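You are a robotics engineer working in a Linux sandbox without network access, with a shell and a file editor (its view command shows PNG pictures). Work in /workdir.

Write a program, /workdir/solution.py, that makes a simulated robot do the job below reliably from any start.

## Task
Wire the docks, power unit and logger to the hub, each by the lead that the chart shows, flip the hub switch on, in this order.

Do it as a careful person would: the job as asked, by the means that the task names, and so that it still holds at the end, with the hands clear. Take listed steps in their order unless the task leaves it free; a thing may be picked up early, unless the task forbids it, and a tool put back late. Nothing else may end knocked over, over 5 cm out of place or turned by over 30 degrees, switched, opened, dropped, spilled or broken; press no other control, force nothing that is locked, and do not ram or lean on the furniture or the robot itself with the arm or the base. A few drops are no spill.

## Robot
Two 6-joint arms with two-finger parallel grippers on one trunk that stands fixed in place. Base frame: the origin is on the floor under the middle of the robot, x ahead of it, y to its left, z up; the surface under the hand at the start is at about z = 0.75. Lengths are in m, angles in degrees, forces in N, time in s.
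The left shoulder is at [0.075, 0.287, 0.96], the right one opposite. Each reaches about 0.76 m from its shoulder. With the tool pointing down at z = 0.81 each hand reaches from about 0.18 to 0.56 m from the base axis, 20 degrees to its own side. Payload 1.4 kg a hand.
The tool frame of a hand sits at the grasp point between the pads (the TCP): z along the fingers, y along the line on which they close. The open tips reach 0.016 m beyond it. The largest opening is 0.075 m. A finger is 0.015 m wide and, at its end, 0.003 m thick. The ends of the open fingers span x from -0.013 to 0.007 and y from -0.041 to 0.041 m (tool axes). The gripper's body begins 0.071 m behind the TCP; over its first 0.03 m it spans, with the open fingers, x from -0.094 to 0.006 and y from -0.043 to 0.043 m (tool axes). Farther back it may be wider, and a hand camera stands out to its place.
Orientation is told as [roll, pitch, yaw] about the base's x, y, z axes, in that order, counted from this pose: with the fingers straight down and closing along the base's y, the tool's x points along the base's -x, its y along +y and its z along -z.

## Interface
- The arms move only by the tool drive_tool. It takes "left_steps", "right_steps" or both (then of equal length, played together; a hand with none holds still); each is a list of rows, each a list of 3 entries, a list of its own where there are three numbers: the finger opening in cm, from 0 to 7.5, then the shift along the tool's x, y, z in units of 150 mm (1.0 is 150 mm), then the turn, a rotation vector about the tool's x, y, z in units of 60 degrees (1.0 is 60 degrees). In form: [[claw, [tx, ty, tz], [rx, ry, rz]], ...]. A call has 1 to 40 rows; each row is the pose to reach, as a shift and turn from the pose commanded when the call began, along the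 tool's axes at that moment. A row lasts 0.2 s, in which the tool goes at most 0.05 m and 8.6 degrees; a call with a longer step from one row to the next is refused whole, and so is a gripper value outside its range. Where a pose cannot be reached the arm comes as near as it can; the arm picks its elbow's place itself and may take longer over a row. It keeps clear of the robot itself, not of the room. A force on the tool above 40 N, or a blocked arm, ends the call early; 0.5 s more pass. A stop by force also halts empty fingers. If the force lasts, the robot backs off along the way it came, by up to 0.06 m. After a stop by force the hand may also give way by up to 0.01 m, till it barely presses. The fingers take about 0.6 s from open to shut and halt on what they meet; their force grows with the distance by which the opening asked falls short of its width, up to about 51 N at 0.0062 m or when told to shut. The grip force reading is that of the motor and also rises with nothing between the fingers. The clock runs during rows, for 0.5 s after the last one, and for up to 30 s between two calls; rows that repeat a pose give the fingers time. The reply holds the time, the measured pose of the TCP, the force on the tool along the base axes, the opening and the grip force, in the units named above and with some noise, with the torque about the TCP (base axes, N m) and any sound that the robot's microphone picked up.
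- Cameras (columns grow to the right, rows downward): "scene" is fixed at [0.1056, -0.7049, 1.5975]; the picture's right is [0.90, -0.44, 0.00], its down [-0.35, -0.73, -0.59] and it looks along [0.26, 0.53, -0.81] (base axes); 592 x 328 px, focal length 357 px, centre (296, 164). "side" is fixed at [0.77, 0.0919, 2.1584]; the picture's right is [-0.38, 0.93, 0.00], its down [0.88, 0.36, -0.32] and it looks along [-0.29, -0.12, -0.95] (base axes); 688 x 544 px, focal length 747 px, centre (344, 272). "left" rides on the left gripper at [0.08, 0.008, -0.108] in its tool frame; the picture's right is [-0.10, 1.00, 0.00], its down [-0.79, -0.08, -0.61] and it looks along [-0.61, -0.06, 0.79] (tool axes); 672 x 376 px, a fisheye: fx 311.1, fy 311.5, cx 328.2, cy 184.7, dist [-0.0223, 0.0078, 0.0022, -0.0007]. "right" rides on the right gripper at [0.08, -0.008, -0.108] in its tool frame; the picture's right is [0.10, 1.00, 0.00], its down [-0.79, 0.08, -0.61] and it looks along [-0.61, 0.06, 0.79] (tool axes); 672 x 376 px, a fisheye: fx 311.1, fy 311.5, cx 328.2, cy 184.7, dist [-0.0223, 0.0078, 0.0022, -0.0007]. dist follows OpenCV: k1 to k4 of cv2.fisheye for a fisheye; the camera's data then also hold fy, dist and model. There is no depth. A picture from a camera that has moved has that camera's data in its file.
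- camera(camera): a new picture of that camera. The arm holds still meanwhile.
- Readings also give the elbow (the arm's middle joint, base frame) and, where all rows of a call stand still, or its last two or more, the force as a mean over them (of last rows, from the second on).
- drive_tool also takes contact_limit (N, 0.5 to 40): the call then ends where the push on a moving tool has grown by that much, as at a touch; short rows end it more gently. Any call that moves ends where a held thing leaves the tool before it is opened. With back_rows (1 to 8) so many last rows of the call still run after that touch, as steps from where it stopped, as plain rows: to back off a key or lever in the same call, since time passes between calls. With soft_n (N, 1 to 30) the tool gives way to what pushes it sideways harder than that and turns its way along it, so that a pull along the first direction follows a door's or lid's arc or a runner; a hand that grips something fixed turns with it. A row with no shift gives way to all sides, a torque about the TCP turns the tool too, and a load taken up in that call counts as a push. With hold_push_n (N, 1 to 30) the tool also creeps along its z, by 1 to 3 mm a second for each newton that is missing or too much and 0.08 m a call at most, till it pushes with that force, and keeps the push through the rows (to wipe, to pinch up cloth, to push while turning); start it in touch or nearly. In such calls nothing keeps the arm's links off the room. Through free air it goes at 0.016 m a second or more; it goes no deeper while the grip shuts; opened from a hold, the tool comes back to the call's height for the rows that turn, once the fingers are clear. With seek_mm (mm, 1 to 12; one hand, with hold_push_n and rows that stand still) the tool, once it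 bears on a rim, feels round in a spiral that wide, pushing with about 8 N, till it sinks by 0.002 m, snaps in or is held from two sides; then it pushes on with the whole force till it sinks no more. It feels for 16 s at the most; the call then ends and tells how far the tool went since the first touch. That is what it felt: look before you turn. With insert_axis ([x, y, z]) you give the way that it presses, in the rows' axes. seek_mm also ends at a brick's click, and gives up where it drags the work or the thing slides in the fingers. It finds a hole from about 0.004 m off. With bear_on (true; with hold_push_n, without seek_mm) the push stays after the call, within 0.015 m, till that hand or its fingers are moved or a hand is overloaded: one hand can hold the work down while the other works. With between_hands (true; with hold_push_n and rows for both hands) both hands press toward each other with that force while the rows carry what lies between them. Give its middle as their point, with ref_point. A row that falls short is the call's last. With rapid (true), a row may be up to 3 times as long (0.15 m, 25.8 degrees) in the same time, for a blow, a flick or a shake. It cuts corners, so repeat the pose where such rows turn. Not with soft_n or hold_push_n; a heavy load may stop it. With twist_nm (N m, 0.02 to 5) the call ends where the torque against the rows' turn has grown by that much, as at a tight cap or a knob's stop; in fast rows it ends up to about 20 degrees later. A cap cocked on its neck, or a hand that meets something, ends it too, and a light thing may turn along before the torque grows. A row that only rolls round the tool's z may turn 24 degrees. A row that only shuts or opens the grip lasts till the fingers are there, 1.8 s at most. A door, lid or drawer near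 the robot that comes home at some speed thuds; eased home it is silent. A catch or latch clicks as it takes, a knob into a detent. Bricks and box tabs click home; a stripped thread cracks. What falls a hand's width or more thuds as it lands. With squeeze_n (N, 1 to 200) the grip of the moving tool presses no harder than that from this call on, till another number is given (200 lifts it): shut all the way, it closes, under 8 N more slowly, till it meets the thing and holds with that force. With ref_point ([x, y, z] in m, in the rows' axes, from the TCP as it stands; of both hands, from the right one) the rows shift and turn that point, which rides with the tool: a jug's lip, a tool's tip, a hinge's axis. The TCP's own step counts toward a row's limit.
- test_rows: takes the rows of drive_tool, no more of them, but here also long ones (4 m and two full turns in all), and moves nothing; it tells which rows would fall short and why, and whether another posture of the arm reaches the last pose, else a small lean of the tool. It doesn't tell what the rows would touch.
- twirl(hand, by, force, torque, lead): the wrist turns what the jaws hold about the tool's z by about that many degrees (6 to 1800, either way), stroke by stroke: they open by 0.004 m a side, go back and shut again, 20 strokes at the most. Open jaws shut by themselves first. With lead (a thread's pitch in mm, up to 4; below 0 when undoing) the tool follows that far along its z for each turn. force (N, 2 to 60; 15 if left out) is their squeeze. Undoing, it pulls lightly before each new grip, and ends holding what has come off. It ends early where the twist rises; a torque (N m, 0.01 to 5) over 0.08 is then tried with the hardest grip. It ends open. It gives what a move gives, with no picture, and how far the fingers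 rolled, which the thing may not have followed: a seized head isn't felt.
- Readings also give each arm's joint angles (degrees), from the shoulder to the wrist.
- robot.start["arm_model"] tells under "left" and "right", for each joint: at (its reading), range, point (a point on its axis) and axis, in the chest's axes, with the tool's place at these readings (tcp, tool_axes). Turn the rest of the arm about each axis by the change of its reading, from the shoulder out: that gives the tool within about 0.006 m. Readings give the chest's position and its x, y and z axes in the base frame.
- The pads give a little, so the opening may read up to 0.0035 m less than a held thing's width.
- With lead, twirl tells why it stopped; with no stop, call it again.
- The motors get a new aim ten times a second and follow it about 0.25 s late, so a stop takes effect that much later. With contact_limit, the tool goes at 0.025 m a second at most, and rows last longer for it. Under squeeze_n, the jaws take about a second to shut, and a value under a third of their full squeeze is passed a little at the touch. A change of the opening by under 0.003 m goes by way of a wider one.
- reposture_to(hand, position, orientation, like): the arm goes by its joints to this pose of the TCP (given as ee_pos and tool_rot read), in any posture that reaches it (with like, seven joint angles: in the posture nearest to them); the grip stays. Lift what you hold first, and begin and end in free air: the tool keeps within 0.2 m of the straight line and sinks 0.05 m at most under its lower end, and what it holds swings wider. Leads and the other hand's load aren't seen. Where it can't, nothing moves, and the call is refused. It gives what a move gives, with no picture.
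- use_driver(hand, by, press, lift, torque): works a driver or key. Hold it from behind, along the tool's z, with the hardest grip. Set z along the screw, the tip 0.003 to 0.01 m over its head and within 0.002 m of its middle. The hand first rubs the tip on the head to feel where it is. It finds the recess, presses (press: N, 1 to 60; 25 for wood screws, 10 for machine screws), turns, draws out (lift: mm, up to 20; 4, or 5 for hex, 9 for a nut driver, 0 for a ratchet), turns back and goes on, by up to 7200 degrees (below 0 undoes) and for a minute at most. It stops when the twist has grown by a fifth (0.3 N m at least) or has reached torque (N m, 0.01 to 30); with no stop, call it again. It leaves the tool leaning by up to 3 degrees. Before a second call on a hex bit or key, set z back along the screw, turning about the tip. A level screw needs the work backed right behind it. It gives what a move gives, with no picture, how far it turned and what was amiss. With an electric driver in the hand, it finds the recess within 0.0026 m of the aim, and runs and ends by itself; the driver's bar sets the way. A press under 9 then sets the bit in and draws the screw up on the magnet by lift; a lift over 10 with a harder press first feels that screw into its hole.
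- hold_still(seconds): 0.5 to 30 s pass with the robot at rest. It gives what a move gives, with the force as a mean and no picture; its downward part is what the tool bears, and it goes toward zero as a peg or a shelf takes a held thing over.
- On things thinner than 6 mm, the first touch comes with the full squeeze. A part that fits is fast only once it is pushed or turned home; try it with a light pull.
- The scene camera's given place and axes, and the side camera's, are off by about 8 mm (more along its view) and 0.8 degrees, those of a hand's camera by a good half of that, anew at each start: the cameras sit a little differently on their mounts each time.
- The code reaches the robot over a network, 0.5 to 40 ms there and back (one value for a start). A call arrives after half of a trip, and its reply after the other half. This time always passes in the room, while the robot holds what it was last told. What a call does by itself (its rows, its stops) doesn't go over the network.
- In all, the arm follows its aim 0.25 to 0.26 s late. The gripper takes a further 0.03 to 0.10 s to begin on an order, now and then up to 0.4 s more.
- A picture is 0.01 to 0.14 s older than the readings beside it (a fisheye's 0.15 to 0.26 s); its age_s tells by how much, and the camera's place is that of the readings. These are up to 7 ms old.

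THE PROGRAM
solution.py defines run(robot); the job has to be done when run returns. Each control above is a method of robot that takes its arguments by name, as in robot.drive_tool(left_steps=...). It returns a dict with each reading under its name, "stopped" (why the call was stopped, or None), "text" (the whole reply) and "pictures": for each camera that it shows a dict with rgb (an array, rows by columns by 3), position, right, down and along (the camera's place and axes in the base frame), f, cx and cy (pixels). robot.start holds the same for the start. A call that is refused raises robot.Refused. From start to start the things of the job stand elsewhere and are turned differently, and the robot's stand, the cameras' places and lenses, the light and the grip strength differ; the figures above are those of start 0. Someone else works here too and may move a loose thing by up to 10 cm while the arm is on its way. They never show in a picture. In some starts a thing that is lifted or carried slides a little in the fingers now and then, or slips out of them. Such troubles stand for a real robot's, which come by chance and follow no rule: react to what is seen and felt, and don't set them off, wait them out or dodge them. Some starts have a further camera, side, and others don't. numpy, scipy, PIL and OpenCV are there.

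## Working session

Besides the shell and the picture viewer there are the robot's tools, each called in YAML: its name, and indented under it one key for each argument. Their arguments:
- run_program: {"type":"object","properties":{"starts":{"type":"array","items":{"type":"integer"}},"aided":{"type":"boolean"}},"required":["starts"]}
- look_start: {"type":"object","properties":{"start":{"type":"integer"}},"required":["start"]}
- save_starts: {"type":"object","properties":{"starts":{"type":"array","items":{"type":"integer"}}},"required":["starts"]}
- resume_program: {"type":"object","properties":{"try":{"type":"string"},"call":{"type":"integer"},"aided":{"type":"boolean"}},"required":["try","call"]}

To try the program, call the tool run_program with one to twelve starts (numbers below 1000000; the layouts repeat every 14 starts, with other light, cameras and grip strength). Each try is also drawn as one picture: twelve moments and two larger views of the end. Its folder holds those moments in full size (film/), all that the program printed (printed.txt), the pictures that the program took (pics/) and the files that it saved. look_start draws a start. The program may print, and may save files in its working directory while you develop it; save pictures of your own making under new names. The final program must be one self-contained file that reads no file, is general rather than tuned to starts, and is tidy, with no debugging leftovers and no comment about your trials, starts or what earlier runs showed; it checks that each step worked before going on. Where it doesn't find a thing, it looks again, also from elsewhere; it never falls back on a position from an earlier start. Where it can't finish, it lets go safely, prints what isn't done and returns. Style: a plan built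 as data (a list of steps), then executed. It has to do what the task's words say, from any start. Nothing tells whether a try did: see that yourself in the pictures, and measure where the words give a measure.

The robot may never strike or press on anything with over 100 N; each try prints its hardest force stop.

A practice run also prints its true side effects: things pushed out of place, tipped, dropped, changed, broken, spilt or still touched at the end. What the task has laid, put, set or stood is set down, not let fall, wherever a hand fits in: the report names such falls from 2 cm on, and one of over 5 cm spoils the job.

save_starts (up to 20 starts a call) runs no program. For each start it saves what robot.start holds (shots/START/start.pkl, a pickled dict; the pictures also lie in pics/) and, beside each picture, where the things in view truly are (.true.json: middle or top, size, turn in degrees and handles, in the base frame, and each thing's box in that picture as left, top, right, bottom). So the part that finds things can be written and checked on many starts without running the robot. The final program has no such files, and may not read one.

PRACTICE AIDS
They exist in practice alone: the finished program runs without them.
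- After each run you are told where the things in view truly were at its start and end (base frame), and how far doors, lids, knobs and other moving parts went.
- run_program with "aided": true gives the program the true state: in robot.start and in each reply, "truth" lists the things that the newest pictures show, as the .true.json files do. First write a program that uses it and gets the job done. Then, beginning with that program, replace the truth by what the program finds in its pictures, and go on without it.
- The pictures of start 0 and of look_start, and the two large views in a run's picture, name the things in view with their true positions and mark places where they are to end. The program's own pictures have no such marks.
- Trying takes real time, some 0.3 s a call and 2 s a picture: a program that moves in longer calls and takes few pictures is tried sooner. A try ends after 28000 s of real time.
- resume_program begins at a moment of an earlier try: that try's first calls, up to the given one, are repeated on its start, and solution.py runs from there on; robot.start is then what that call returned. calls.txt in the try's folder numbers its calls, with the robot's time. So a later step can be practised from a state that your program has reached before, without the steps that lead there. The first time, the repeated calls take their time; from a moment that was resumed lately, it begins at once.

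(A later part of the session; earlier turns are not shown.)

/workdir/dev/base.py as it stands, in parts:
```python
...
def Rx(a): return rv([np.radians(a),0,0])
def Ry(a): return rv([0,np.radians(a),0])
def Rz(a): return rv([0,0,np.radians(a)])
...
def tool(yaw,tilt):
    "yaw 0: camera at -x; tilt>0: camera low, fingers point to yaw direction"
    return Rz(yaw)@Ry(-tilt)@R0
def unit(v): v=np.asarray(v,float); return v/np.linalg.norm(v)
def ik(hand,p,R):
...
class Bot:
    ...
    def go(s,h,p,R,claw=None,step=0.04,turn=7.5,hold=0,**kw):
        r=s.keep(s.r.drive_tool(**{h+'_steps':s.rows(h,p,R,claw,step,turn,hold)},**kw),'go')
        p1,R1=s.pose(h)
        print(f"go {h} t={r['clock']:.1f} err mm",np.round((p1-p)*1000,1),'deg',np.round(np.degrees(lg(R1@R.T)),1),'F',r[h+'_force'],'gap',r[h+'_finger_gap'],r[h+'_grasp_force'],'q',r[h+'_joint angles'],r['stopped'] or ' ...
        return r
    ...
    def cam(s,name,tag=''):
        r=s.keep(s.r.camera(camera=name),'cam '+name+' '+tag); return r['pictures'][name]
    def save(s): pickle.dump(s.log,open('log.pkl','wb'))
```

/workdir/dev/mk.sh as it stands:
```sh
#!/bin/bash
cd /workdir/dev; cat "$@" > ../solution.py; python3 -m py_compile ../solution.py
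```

run_program:
  starts: [0]
  aided: true

```text
start 0: the program ran to its end; ended at 38 s after 37 calls; force stops 0; side effects: none; picture: runs/002_start0/film.png
truly, at the start (base frame, m): red lead middle [0.281, 0.067, 0.752]; red plug middle [0.269, -0.095, 0.754], turned 171.0 degrees; red plug middle [0.273, 0.229, 0.754], turned 2.0 degrees; yellow lead middle [0.307, -0.35, 0.752]; yellow plug middle [0.306, -0.185, 0.754], turned 1.0 degrees; yellow plug middle [0.31, -0.514, 0.754], turned -179.0 degrees; green lead middle [0.294, 0.172, 0.754]; green plug middle [0.256, 0.012, 0.755], turned 166.0 degrees; green plug middle [0.333, 0.331, 0.754], turned -14.0 degrees; blue lead middle [0.386, -0.348, 0.752]; blue plug middle [0.379, -0.184, 0.754], turned 2.0 degrees; blue plug middle [0.391, -0.512, 0.754], turned -178.0 degrees; black lead middle [0.319, 0.084, 0.753]; black plug middle [0.31, -0.081, 0.755], turned 177.0 degrees; black plug middle [0.329, 0.249, 0.755], turned -3.0 degrees; white lead middle [0.43, -0.282, 0.753]
truly, at the end (base frame, m): red lead middle [0.281, 0.067, 0.752]; red plug middle [0.269, -0.095, 0.754], turned 171.0 degrees; red plug middle [0.273, 0.229, 0.754], turned 2.0 degrees; yellow lead middle [0.307, -0.35, 0.752]; yellow plug middle [0.306, -0.185, 0.754], turned 1.0 degrees; yellow plug middle [0.31, -0.514, 0.754], turned -179.0 degrees; green lead middle [0.294, 0.172, 0.754]; green plug middle [0.256, 0.012, 0.755], turned 166.0 degrees; green plug middle [0.333, 0.331, 0.754], turned -14.0 degrees; blue lead middle [0.386, -0.348, 0.752]; blue plug middle [0.379, -0.184, 0.754], turned 2.0 degrees; blue plug middle [0.391, -0.512, 0.754], turned -178.0 degrees; black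 lead middle [0.319, 0.084, 0.753]; black plug middle [0.31, -0.081, 0.755], turned 177.0 degrees; black plug middle [0.329, 0.249, 0.755], turned -3.0 degrees; white lead middle [0.43, -0.282, 0.753]
6] gap 0.075 0.1 q [15.8, 65.2, 0.0, 38.8, 76.3, 90.0, 15.9] 
go right t=5.6 err mm [-15.5 -57.6 -32.7] deg [ -0.6 -11.9   0.1] F [-0.4, -0.4, -0.7] gap 0.075 0.0 q [16.2, 71.8, 0.0, 26.9, 84.5, 89.7, 16.2] 
go right t=7.3 err mm [2.2 2.1 1.9] deg [ 0.2 -1.3 -0.2] F [-4.1, 0.3, -0.8] gap 0.075 0.2 q [-7.9, 57.9, 0.0, 45.3, 75.6, 89.6, -7.7] 
go right t=8.2 err mm [1.1 0.9 0.6] deg [ 0.1 -0.1  0. ] F [-0.3, -0.2, 0.2] gap 0.075 0.1 q [-8.0, 60.2, 0.0, 50.4, 69.3, 89.9, -8.0] 
go right t=9.7 err mm [ 0.4  0.7 -4.6] deg [0.3 0.3 0.2] F [3.0, -0.6, 0.6] gap 0.075 0.0 q [0.0, 28.3, 0.0, 93.1, 58.8, 89.7, -0.2] 
go right t=11.1 err mm [ 1.3 -0.9  3.1] deg [-0.3 -0.4  0.3] F [0.7, -1.2, -0.1] gap 0.075 0.0 q [16.9, 45.8, 0.0, 91.4, 61.7, 84.7, 15.8] 
go right t=12.2 err mm [ 0.2 -0.3 -2.4] deg [ 0.3  0.4 -0.2] F [-0.4, -0.8, -0.7] gap 0.075 0.1 q [19.2, 22.6, 0.0, 108.7, 49.0, 89.5, 19.4] 
go right t=15.3 err mm [-0.8 -0.7  2.8] deg [-0.  -0.  -0.1] F [-1.9, -1.2, 0.5] gap 0.075 0.1 q [25.0, 16.5, 0.0, 114.6, 57.7, 108.1, 116.5] 
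go right t=16.0 err mm [23.2  1.3 42.5] deg [ 3.6  0.2 -0.1] F [1.7, 0.5, -0.3] gap 0.075 0.0 q [25.9, 18.2, 0.0, 119.2, 52.5, 109.1, 117.5] 
go right t=17.0 err mm [-3.5  0.1  0.5] deg [-0.1 -0.1  0.3] F [-3.5, -1.1, 0.3] gap 0.075 0.0 q [24.1, 32.2, 0.0, 109.8, 48.7, 112.9, 116.0] 
go right t=17.7 err mm [-24.  -42.   -9.3] deg [-0.3 -0.4  0.3] F [-0.3, -1.4, -0.4] gap 0.075 0.1 q [25.7, 35.3, 0.0, 102.9, 52.9, 112.8, 117.8] 
go right t=20.9 err mm [-0.8  0.2 -2.3] deg [ 0.1  0.2 -0. ] F [-0.4, -0.7, 0.3] gap 0.075 0.0 q [30.9, 27.9, 0.0, 88.6, 63.7, 89.8, 30.9] 
go right t=24.2 err mm [ 0.  -1.4 -0.9] deg [-0.2  0.4 -0.1] F [-2.2, -1.1, 0.0] gap 0.075 0.1 q [41.0, 30.5, 0.0, 96.1, 53.8, 89.9, -48.9] 
go right t=25.5 err mm [0.6 1.3 0.6] deg [-0.2 -0.2  0.3] F [1.0, 1.3, -0.3] gap 0.075 0.1 q [40.8, 15.2, 0.0, 137.1, 10.9, 71.5, -46.8] 
go right t=27.0 err mm [-2.2 -1.1 -0.6] deg [0.6 0.1 0.1] F [-3.0, -1.3, -1.1] gap 0.075 0.1 q [40.0, 23.1, 0.0, 83.6, 73.0, 89.5, -50.2] 
go right t=30.1 err mm [ 1.6  1.8 -0.4] deg [-0.4 -0.1  0.2] F [0.7, 0.0, -0.5] gap 0.075 0.0 q [31.2, 27.6, 0.0, 83.9, 68.6, 90.4, 31.0] 
go left t=33.2 err mm [ 0.6 -1.6  0.6] deg [-0.2 -0.1 -0. ] F [0.3, 0.5, 0.8] gap 0.075 0.0 q [20.0, 5.1, 0.0, 104.1, 59.5, 61.8, -67.2] 
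grip right 0.0163 0.0 
go right t=37.6 err mm [ 0.4 -1.4  0.9] deg [-0.  -0.1 -0.4] F [0.4, -0.3, -0.6] gap 0.0163 0.1 q [45.2, 32.3, 0.0, 76.5, 71.2, 90.0, -44.4] 
real time 31.520127534866333
```

```bash
cd /workdir; ls runs/002_start0 runs/002_start0/pics; head -c 3500 runs/002_start0/printed.txt; head -12 runs/002_start0/calls.txt
```

```text
runs/002_start0:
calls.txt
film
film.png
log.pkl
pics
printed.txt
solution.py

runs/002_start0/pics:
000_left.json
000_left.png
000_right.json
000_right.png
000_scene.json
000_scene.png
000_side.json
000_side.png
003_right.json
003_right.png
005_right.json
005_right.png
006_side.json
006_side.png
009_right.json
009_right.png
012_right.json
012_right.png
016_right.json
016_right.png
020_right.json
020_right.png
023_right.json
023_right.png
025_right.json
025_right.png
030_right.json
030_right.png
035_left.json
035_left.png
036_side.json
036_side.png
037_scene.json
037_scene.png
039_left.json
039_left.png
040_right.json
040_right.png
042_left.json
042_left.png
/workdir/runs/002_start0 ['.link', 'solution.py', 'printed.txt', 'pics'] True
['Refused', 'start']
go left t=1.8 err mm [-2.2  1.8 -0.3] deg [0.2 0.  0. ] F [-1.4, -0.2, -0.2] gap 0.075 0.0 q [-0.2, 2.3, 0.0, 97.8, 80.0, 90.2, -0.2] 
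clock: 1.8
left_ee_pos: [0.2978, 0.3018, 0.9997]
left_tool_rot: [0.2, 0.0, 0.0]
left_force: [-1.4, -0.2, -0.2]
left_moment: [0.03, -0.02, 0.02]
left_finger_gap: 0.075
left_grasp_force: 0.0
left_joint angles: [-0.2, 2.3, 0.0, 97.8, 80.0, 90.2, -0.2]
left_elbow: [0.0899, 0.3, 1.2238]
right_ee_pos: [0.3005, -0.1424, 1.0143]
right_tool_rot: [0.0, 0.5, 0.1]
right_force: [0.0, -0.1, 0.7]
right_moment: [-0.01, 0.02, -0.02]
right_finger_gap: 0.075
right_grasp_force: 0.2
right_joint angles: [28.9, 12.6, 0.0, 82.8, 85.0, 89.8, 28.8]
right_elbow: [0.1282, -0.2631, 1.218]
left joints allow a turn about the tool's z of: [120.0, -120.0]
chest position: [0.0002, 0.0001, 0.9599]
chest axes: [[1.0, 0.0, 0.0], [0.0, 1.0, 0.0], [0.0, 0.0, 1.0]] ['stopped', 'text', 'clock', 'left_ee_pos', 'left_tool_rot', 'left_force', 'left_moment', 'left_finger_gap', 'left_grasp_force', 'left_joint angles', 'left_elbow', 'right_ee_pos', 'right_tool_rot', 'right_force', 'right_moment', 'right_finger_gap', 'right_grasp_force', 'right_joint angles', 'right_elbow', "left joints allow a turn about the tool's z of", 'chest position', 'chest axes', 'truth', 'pictures'] []
go right t=3.3 err mm [-40.6  -8.   26.6] deg [ 0.3 -0.5  0. ] F [0.6, -0.3, 0.6] gap 0.075 0.1 q [23.4, 54.2, 0.0, 37.5, 87.7, 89.9, 23.5] 
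go right t=4.8 err mm [-2.9 -0.9 -0.6] deg [-0.1  0.3 -0.1] F [5.2, 1.6, 0.6] gap 0.075 0.1 q [15.8, 65.2, 0.0, 38.8, 76.3, 90.0, 15.9] 
go right t=5.6 err mm [-15.5 -57.6 -32.7] deg [ -0.6 -11.9   0.1] F [-0.4, -0.4, -0.7] gap 0.075 0.0 q [16.2, 71.8, 0.0, 26.9, 84.5, 89.7, 16.2] 
go right t=7.3 err mm [2.2 2.1 1.9] deg [ 0.2 -1.3 -0.2] F [-4.1, 0.3, -0.8] gap 0.075 0.2 q [-7.9, 57.9, 0.0, 45.3, 75.6, 89.6, -7.7] 
go right t=8.2 err mm [1.1 0.9 0.6] deg [ 0.1 -0.1  0. ] F [-0.3, -0.2, 0.2] gap 0.075 0.1 q [-8.0, 60.2, 0.0, 50.4, 69.3, 89.9, -8.0] 
go right t=9.7 err mm [ 0.4  0.7 -4.6] deg [0.3 0.3 0.2] F [3.0, -0.6, 0.6] gap 0.075 0.0 q [0.0, 28.3, 0.0, 93.1, 58.8, 89.7, -0.2] 
go right t=11.1 err mm [ 1.3 -0.9  3.1] deg [-0.3 -0.4  0.3] F [0.7, -1.2, -0.1] gap 0.075 0.0 q [16.9, 45.8, 0.0, 91.4, 61.7, 84.7, 15.8] 
go right t=12.2 err mm [ 0.2 -0.3 -2.4] deg [ 0.3  0.4 -0.2] F [-0.4, -0.8, -0.7] gap 0.075 0.1 q [19.2, 22.6, 0.0, 108.7, 49.0, 89.5, 19.4] 
go right t=15.3 err mm [-0.8 -0.7  2.8] deg [-0.  -0.  -0.1] F [-1.9, -1.2, 0.5] gap 0.075 0.1 q [25.0, 16.5, 0.0, 114.6, 57.7, 108.1, 116.5] 
go right t=16.0 err mm [23.2  1.3 42.5] deg [ 3.6  0.2 -0.1] F [1.7, 0.5, -0.3] gap 0.075 0.0 q [25.9, 18.2, 0.0, 119.2, 52.5, 109.1, 117.5] 
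go right t=17.0 err mm [-3.5  0.1  0.5] deg [-0.1 -0.1  0.3] F [-3.5, -1.1, 0.3] gap 0.075 0.0 q [24.1, 32.2, 0.0, 109.8, 48.7, 112.9, 116.0] 
go right t=17.7 err mm [-24.  -42.   -9.3] deg [-0.3 -0.4  0.3] F [-0.3, -1.4, -0.4] gap 0.075 0.1 q [25.7, 35.3, 0.0, 102.9, 52.9, 112.8, 117.8] 
go right t=20.9 err mm [-0.8  0.2 -2.3] deg [ 0.1  0.2 -0. ] F [-0.4, -0.7, 0.3] gap 0.075 0.0 q [30.9, 27.9, 0.0, 88.6, 63.7, 89.8, 30.9] 
go right t=24.2 err mm [ 0.  -1.4 -0.9] deg [-0.2  0.4 -0.1] F [-2.2, -1.1, 0.0] gap 0.075 0.1 q [41.0, 30.5, 0.0, 96.1, 53.8, 89.9, -48.9] 
go right t=25.5 err mm [0.6 1.3 0.6] deg [-0.2 -0.2  0.3] F [1.0, 1.3, -0.3] gap 0.075 0.1 q [40.8, 15.2, 0.0, 137.1, 10.9, 71.5, -46.8] 
go right t=1 1.8 s drive_tool
2 3.3 s drive_tool
3 3.3 s camera
4 4.8 s drive_tool
5 4.8 s camera
6 4.8 s camera
7 5.6 s drive_tool
8 5.6 s camera
9 7.3 s drive_tool
10 8.2 s drive_tool
11 8.2 s camera
12 9.7 s drive_tool
```

```bash
cd /workdir; cat > dev/mont.py <<'E'
import sys, cv2, numpy as np
# usage: mont.py out cols scale file[:x0,y0,x1,y1] ...
out,cols,sc=sys.argv[1],int(sys.argv[2]),float(sys.argv[3])
ims=[]
for a in sys.argv[4:]:
    f,_,c=a.partition(':'); im=cv2.imread(f)
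    if c: x0,y0,x1,y1=map(int,c.split(',')); im=im[y0:y1,x0:x1]
    im=cv2.resize(im,None,fx=sc,fy=sc,interpolation=cv2.INTER_CUBIC if sc>1 else cv2.INTER_AREA)
    cv2.putText(im,f.split('/')[-1][:-4],(4,16),0,0.55,(0,255,255),1); ims.append(im)
H=max(i.shape[0] for i in ims); W=max(i.shape[1] for i in ims)
ims=[cv2.copyMakeBorder(i,0,H-i.shape[0],0,W-i.shape[1],0) for i in ims]
while len(ims)%cols: ims.append(np.zeros_like(ims[0]))
cv2.imwrite('/workdir/view/'+out+'.png',np.vstack([np.hstack(ims[k:k+cols]) for k in range(0,len(ims),cols)]))
E
cd runs/002_start0/pics; python3 /workdir/dev/mont.py a 3 1 005_right.png 009_right.png 012_right.png 016_right.png 020_right.png 023_right.png 025_right.png 030_right.png 035_left.png 039_left.png 040_right.png 042_left.png
```

```text
(no output)
```

View /workdir/view/a.png

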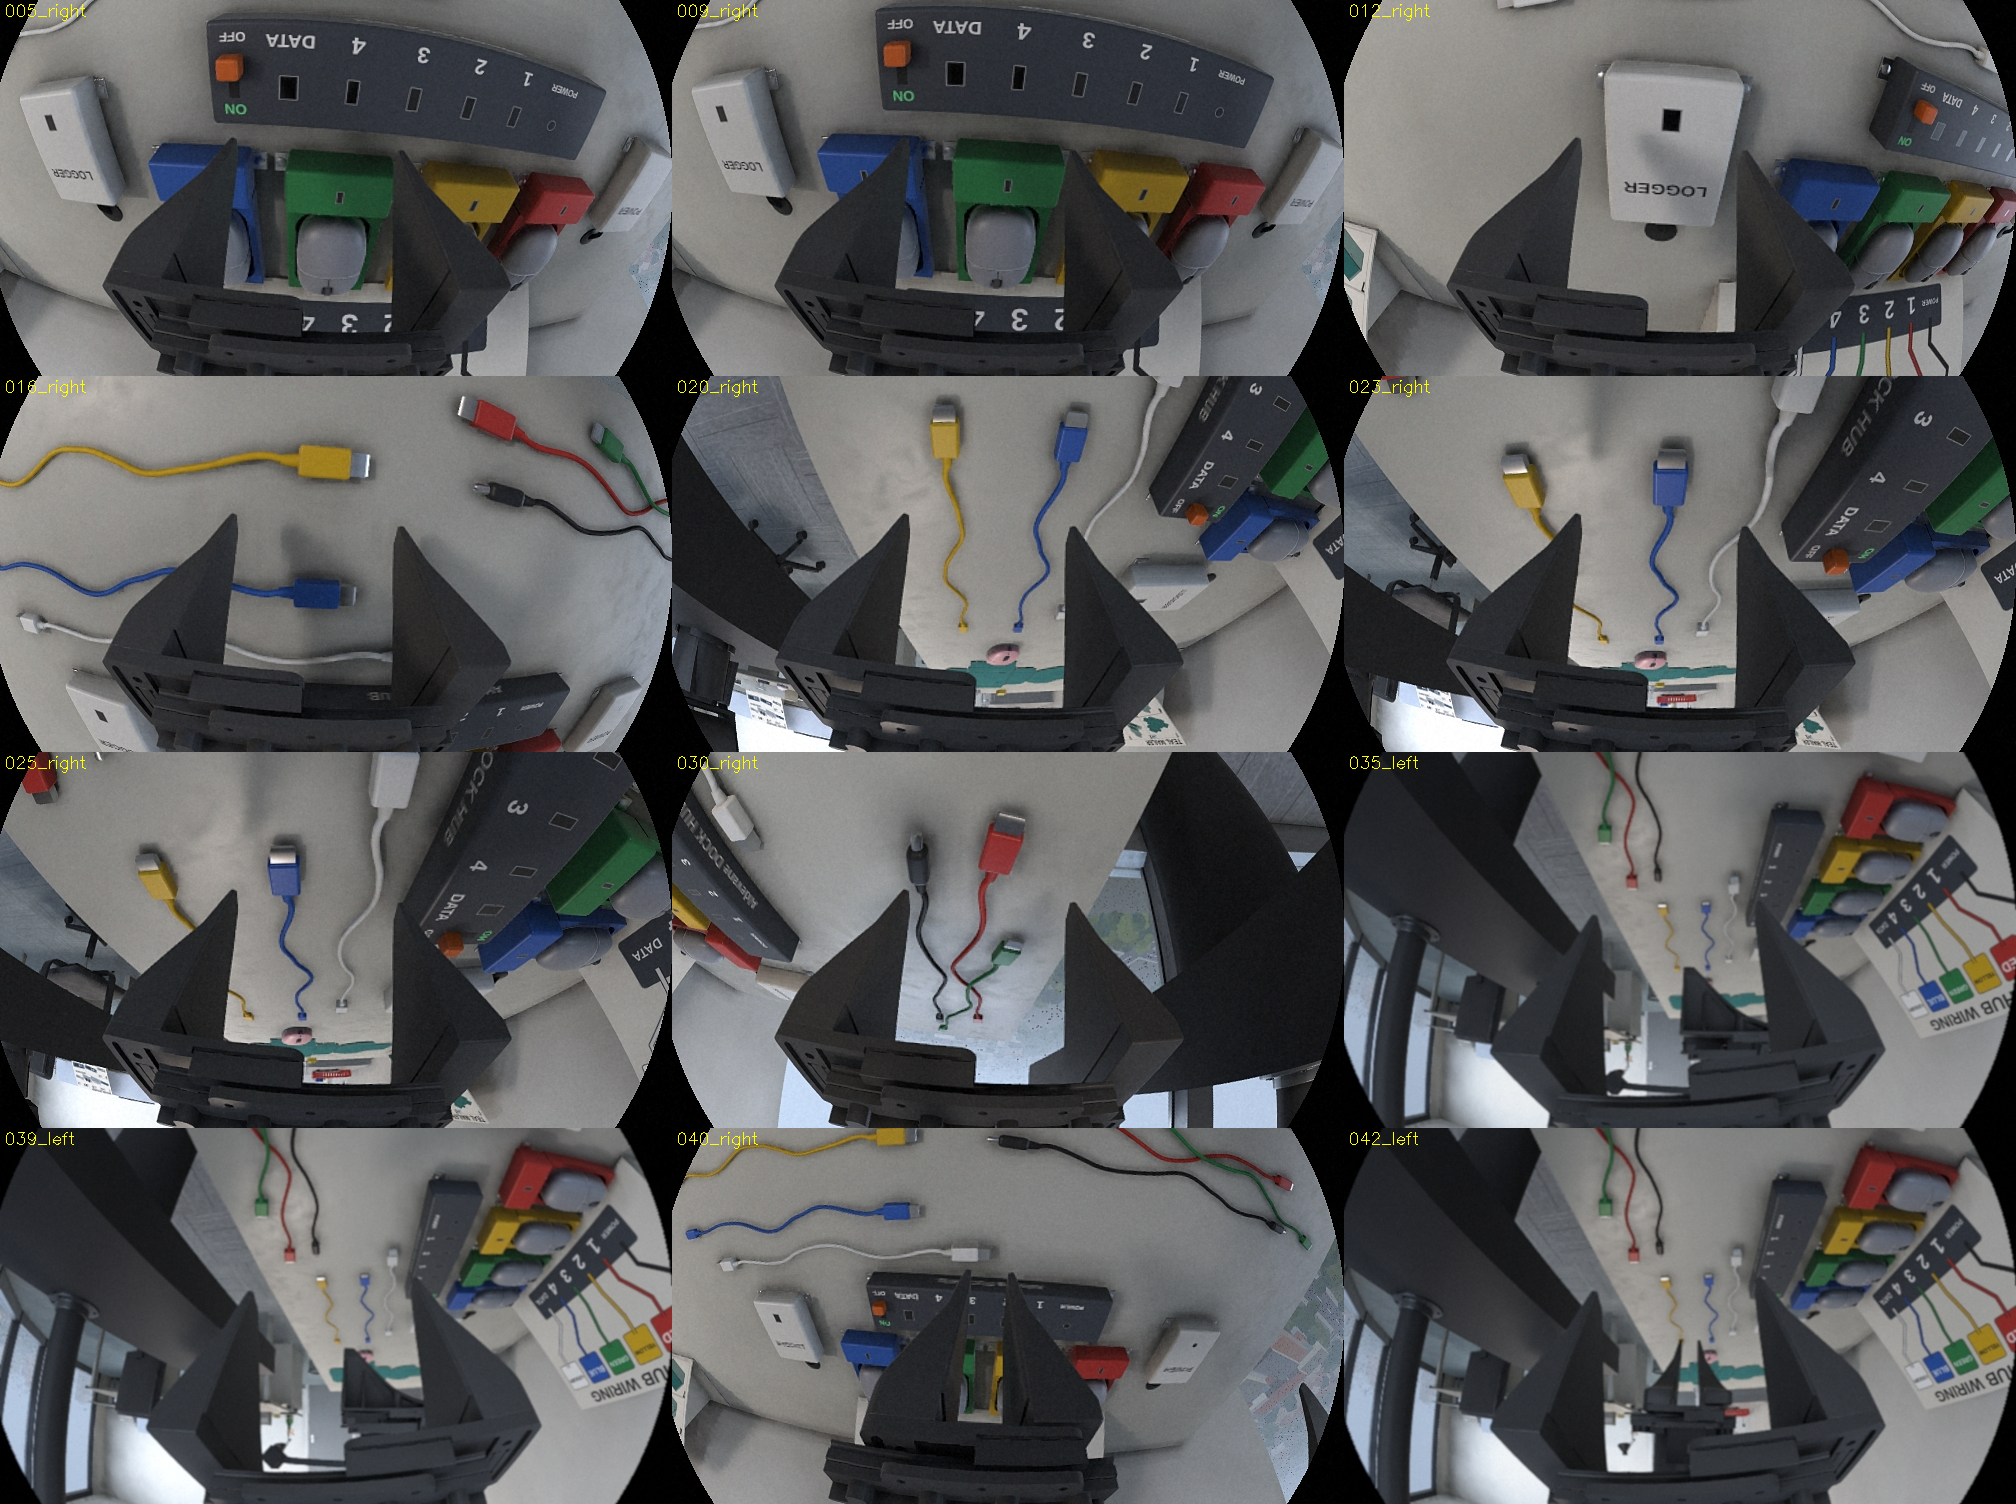

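```bash
cd /workdir/runs/002_start0/pics; python3 /workdir/dev/mont.py a 4 4 005_right.png:200,20,320,130 005_right.png:320,20,440,130 012_right.png:270,70,390,180 005_right.png:280,130,400,240 016_right.png:270,30,390,140 016_right.png:440,10,560,140 023_right.png:270,50,390,160 030_right.png:230,50,350,160
```

```text
(no output)
```

View /workdir/view/a.png

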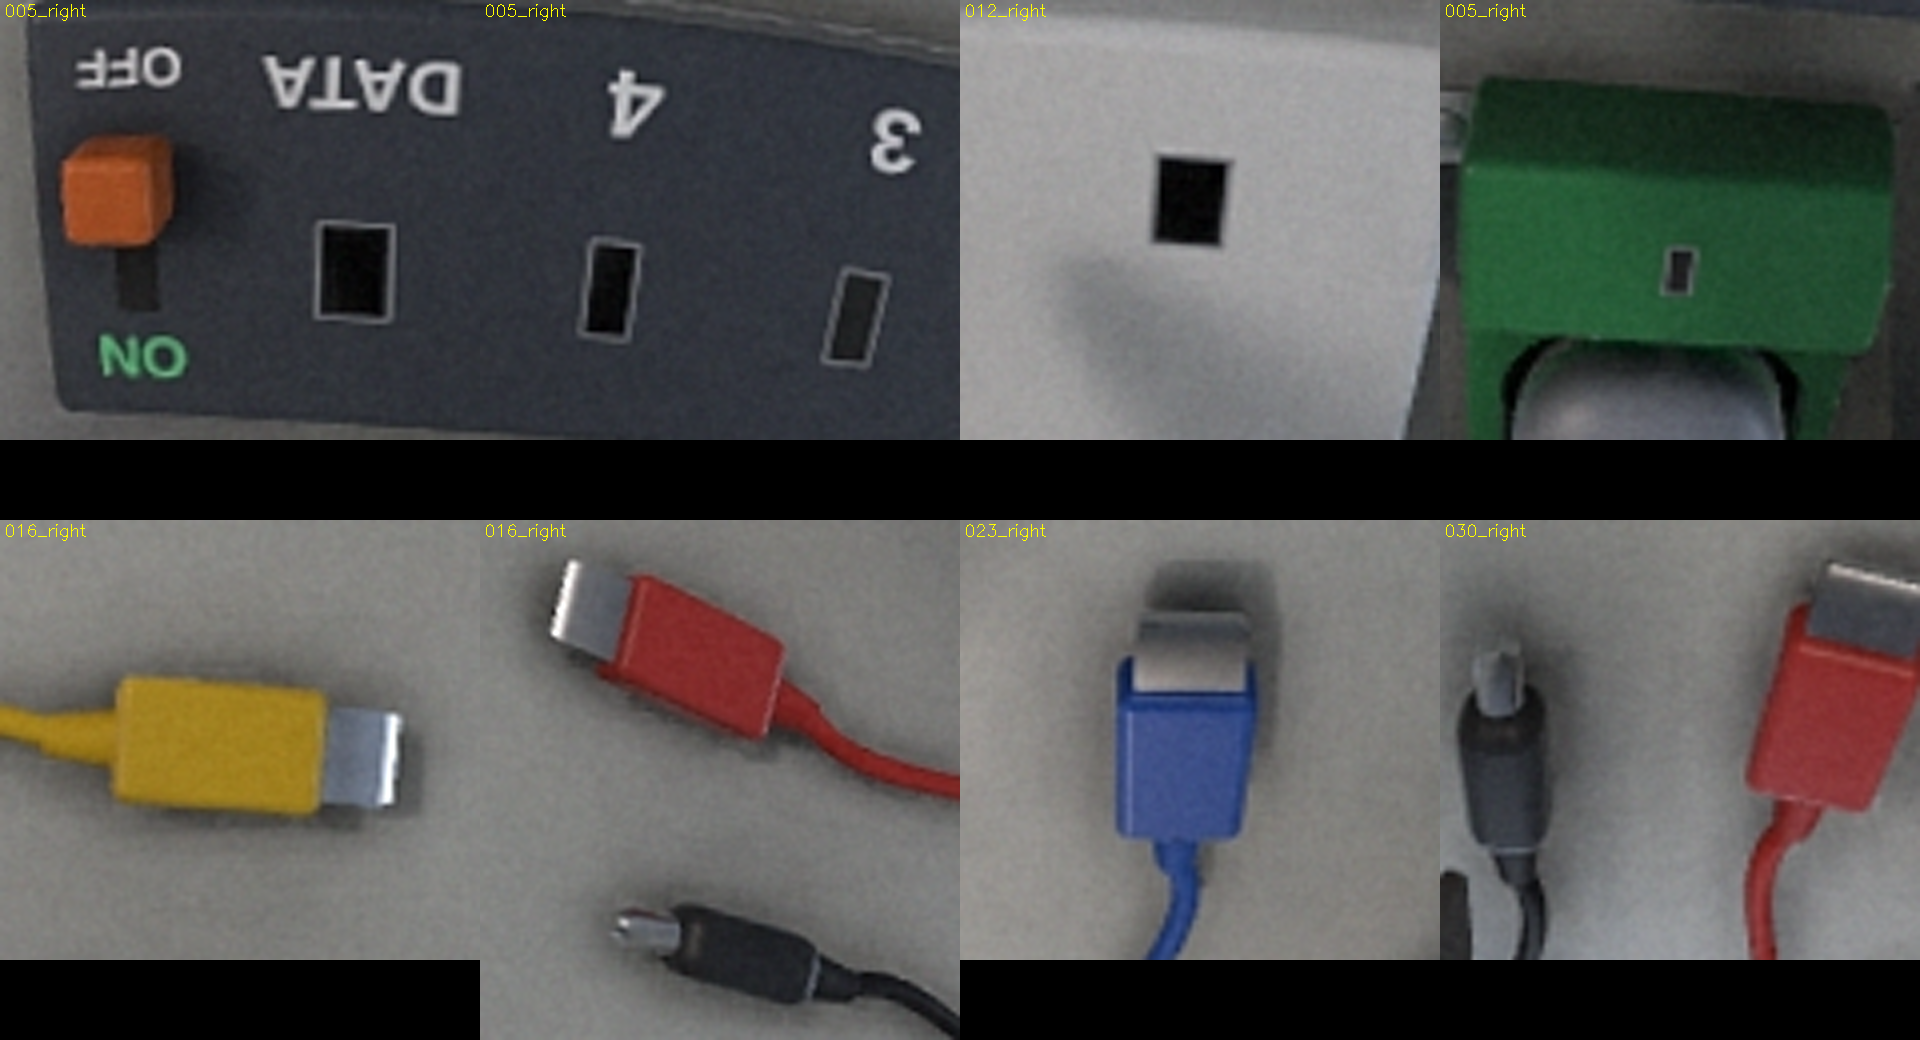

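```bash
cd /workdir; cat >> dev/base.py <<'E'
LO=np.array([-148,-88,2,-88,2,-118.]);HI=np.array([173,118,175,88,178,118.])
def ok(h,p,R,m=4,slack=0.012):
    q,sl=ik(h,np.asarray(p,float),R); return sl>slack and (q>LO+m).all() and (q<HI-m).all()
E
cat > dev/e2.py <<'E'
def run(robot):
    b=Bot(robot); rng=np.random.default_rng(1)
    park={'left':([0.28,0.42,0.98],tool(0,0)),'right':([0.28,-0.5,0.98],tool(0,0))}
    b.go('left',*park['left']); b.go('right',*park['right']); b.cam('side'); b.cam('scene')
    for h,s in(('right',-1),('left',1)):
        n=0
        while n<22:
            tg=np.array([0.53,-0.09+s*rng.uniform(-0.05,0.2),0.78])
            yaw=rng.uniform(-40,110)*-s; tilt=rng.uniform(-25,55); dist=rng.uniform(0.2,0.33)
            R=tool(yaw,tilt)@Rz(rng.uniform(-15,15))@Rx(rng.uniform(-15,15)); al=R@unit([-0.43,0,0.9])
            c=tg-dist*al; p=c-R@np.array([0.08,0,-0.108])
            if not ok(h,p,R) or p[2]<0.85 or c[2]<0.87 or p[0]>0.58 or p[0]<0.2: continue
            b.go(h,p,R,claw=7.5,hold=2); b.cam(h,'cal'); n+=1
            if n in(5,15):
                for d in([0.03,0,0],[-0.03,0,0],[0,0.03,0],[0,-0.03,0]):
                    b.go(h,p+d,Rz(200*d[1])@Ry(200*d[0])@R); b.go(h,p,R,hold=2); b.cam(h,'hyst')
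        b.go(h,*park[h])
    b.go('left',[0.36,0.10,0.88],tool(0,0),claw=1.0)
    b.go('right',[0.33,-0.05,0.88],tool(90,45)); b.cam('right','grip')
    b.go('right',[0.36,0.0,0.90],tool(90,45)); b.cam('right','grip')
    b.go('right',[0.36,-0.1,0.90],tool(90,45))
    b.go('left',[0.36,0.10,0.88],tool(-90,-30),claw=1.0)
    b.go('right',[0.36,0.0,0.88],tool(90,45)); b.cam('right','grip')
    b.save()
E
dev/mk.sh base.py e2.py
```

```text
(no output)
```

run_program:
  starts: [0]

```text
start 0: the program ran to its end; ended at 163 s after 151 calls; force stops 0; side effects: none; picture: runs/003_start0/film.png
truly, at the start (base frame, m): red lead middle [0.281, 0.067, 0.752]; red plug middle [0.269, -0.095, 0.754], turned 171.0 degrees; red plug middle [0.273, 0.229, 0.754], turned 2.0 degrees; yellow lead middle [0.307, -0.35, 0.752]; yellow plug middle [0.306, -0.185, 0.754], turned 1.0 degrees; yellow plug middle [0.31, -0.514, 0.754], turned -179.0 degrees; green lead middle [0.294, 0.172, 0.754]; green plug middle [0.256, 0.012, 0.755], turned 166.0 degrees; green plug middle [0.333, 0.331, 0.754], turned -14.0 degrees; blue lead middle [0.386, -0.348, 0.752]; blue plug middle [0.379, -0.184, 0.754], turned 2.0 degrees; blue plug middle [0.391, -0.512, 0.754], turned -178.0 degrees; black lead middle [0.319, 0.084, 0.753]; black plug middle [0.31, -0.081, 0.755], turned 177.0 degrees; black plug middle [0.329, 0.249, 0.755], turned -3.0 degrees; white lead middle [0.43, -0.282, 0.753]
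truly, at the end (base frame, m): red lead middle [0.281, 0.067, 0.752]; red plug middle [0.269, -0.095, 0.754], turned 171.0 degrees; red plug middle [0.273, 0.229, 0.754], turned 2.0 degrees; yellow lead middle [0.307, -0.35, 0.752]; yellow plug middle [0.306, -0.185, 0.754], turned 1.0 degrees; yellow plug middle [0.31, -0.514, 0.754], turned -179.0 degrees; green lead middle [0.294, 0.172, 0.754]; green plug middle [0.256, 0.012, 0.755], turned 166.0 degrees; green plug middle [0.333, 0.331, 0.754], turned -14.0 degrees; blue lead middle [0.386, -0.348, 0.752]; blue plug middle [0.379, -0.184, 0.754], turned 2.0 degrees; blue plug middle [0.391, -0.512, 0.754], turned -178.0 degrees; black lead middle [0.319, 0.084, 0.753]; black plug middle [0.31, -0.081, 0.755], turned 177.0 degrees; black plug middle [0.329, 0.249, 0.755], turned -3.0 degrees; white lead middle [0.43, -0.282, 0.753]
2.1 -5.9] deg [ 0.3  0.6 -0.2] F [2.8, -3.9, 1.3] gap 0.075 0.0 q [49.1, 38.3, 0.0, 70.2, 59.7, 116.0, 42.6] 
go left t=129.1 err mm [2.2 1.4 6.7] deg [-0.4 -0.9  0.6] F [-0.2, 0.3, 0.0] gap 0.075 0.1 q [51.1, 40.9, 0.0, 63.5, 60.8, 115.9, 38.9] 
go left t=129.8 err mm [-1.4  1.7 -3. ] deg [0.2 0.2 0. ] F [-1.0, 0.5, -1.4] gap 0.075 0.0 q [53.3, 46.3, 0.0, 56.1, 61.9, 114.3, 34.5] 
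go left t=130.9 err mm [-1.6 -1.7 -4.6] deg [ 0.4  0.7 -0.7] F [0.9, -2.0, 0.0] gap 0.075 0.0 q [51.4, 42.5, 0.0, 63.0, 61.0, 115.0, 38.2] 
go left t=132.3 err mm [ 2.1 -2.3  8.9] deg [-0.8 -0.5  0.4] F [-0.2, 0.4, 0.0] gap 0.075 0.2 q [48.9, 42.0, 0.0, 79.5, 28.9, 117.6, 28.5] 
go left t=134.4 err mm [-1.4  1.5 -1.2] deg [-0.  -0.  -0.6] F [-1.5, 1.4, -1.1] gap 0.075 0.1 q [57.8, 52.9, 0.0, 54.8, 51.4, 122.2, 76.8] 
go left t=137.8 err mm [-2.2  1.8 -0.5] deg [ 0.4 -0.4  0.6] F [-1.7, 1.1, -0.5] gap 0.075 0.0 q [27.7, 57.9, 0.0, 47.7, 58.2, 74.8, -28.4] 
go left t=140.3 err mm [ 0.4 -1.  -3.9] deg [-0.   1.   0.1] F [-0.6, 0.9, -1.7] gap 0.075 0.1 q [33.4, 47.4, 0.0, 52.1, 70.2, 96.7, -71.2] 
go left t=144.1 err mm [ 0.9  1.2 -0.9] deg [ 0.2  0.1 -0.4] F [0.4, 0.3, -0.2] gap 0.075 0.1 q [44.0, 23.2, 0.0, 107.5, 22.8, 120.6, 32.7] 
go left t=146.4 err mm [ 0.9 -0.5  4.7] deg [-0.4 -0.9  0.2] F [-1.6, 1.3, -0.2] gap 0.075 0.1 q [37.4, 36.7, 0.0, 79.7, 30.7, 79.2, -5.6] 
go left t=148.7 err mm [ 0.2 -1.1  0.9] deg [-0.2  0.2  0. ] F [-1.0, 1.7, -0.6] gap 0.075 0.1 q [29.4, 62.2, 0.0, 38.0, 71.4, 85.3, -58.5] 
go left t=151.8 err mm [-2.6 -2.  -1.8] deg [ 0.4  0.4 -0.1] F [-0.2, 0.7, -0.9] gap 0.075 0.0 q [-23.9, 3.4, 0.0, 101.6, 75.2, 90.6, -24.0] 
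go left t=154.2 err mm [1.8 2.4 1.2] deg [-0.1 -0.1  0.1] F [-2.1, 2.3, -0.2] gap 0.0103 0.0 q [29.8, 30.6, 0.0, 88.3, 61.0, 90.0, 29.8] 
go right t=157.5 err mm [-0.9 -0.4  3.1] deg [ 0.1  0.1 -0.3] F [1.1, 0.5, 0.1] gap 0.075 0.0 q [31.2, 8.8, 0.0, 124.3, 19.4, 52.8, -49.1] 
go right t=158.4 err mm [ 0.1 -0.8  0.5] deg [ 0.5 -0.1  0.2] F [-2.9, -1.5, -0.3] gap 0.075 0.0 q [35.1, 17.3, 0.0, 109.8, 22.7, 54.2, -45.2] 
go right t=159.6 err mm [-1.2  3.1 -1.2] deg [-0.5 -0.3  0.1] F [1.0, 0.7, -1.2] gap 0.075 0.0 q [21.6, 9.8, 0.0, 117.9, 32.3, 49.3, -61.2] 
go left t=162.3 err mm [ 4.2 -0.8  2.7] deg [-6.7 -6.7 22.9] F [-0.3, 0.7, 0.1] gap 0.0103 0.0 q [42.0, 50.3, 0.0, 62.3, 85.8, 103.5, -21.5] 
go right t=163.0 err mm [ -1.6 -97.   18.5] deg [-0.5 -0.2  0.2] F [0.7, 0.6, 0.3] gap 0.075 0.0 q [21.6, 9.8, 0.0, 117.9, 32.3, 49.4, -61.2]
```

```bash
cd /workdir/runs/003_start0/pics; ls *.png | tail -4; F=$(ls *_right.png | tail -3); python3 /workdir/dev/mont.py a 2 1.5 $F $(ls *_left.png | tail -1); python3 - <<'E'
import pickle
L=pickle.load(open('/workdir/runs/003_start0/log.pkl','rb'))
for t,r in L[-3:-1]: print(t,[l for l in r['text'].split('\n') if not l.startswith(('left_','right_','chest'))])
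E
```

```text
162_left.png
167_right.png
169_right.png
174_right.png
go ['clock: 162.3', 'left hand out of reach, approached as far as the arm can: row 11 (row 11: the arm would meet the other arm; short by 0.001 m and 9.0 degrees)', "left joints allow a turn about the tool's z of: [0.0, -140.0]"]
go ['clock: 163.0', 'right hand out of reach, approached as far as the arm can: row 1 (row 1: the arm would meet the other arm; short by 0.032 m and 0.0 degrees)', "right joints allow a turn about the tool's z of: [0.0, -50.0]"]
```

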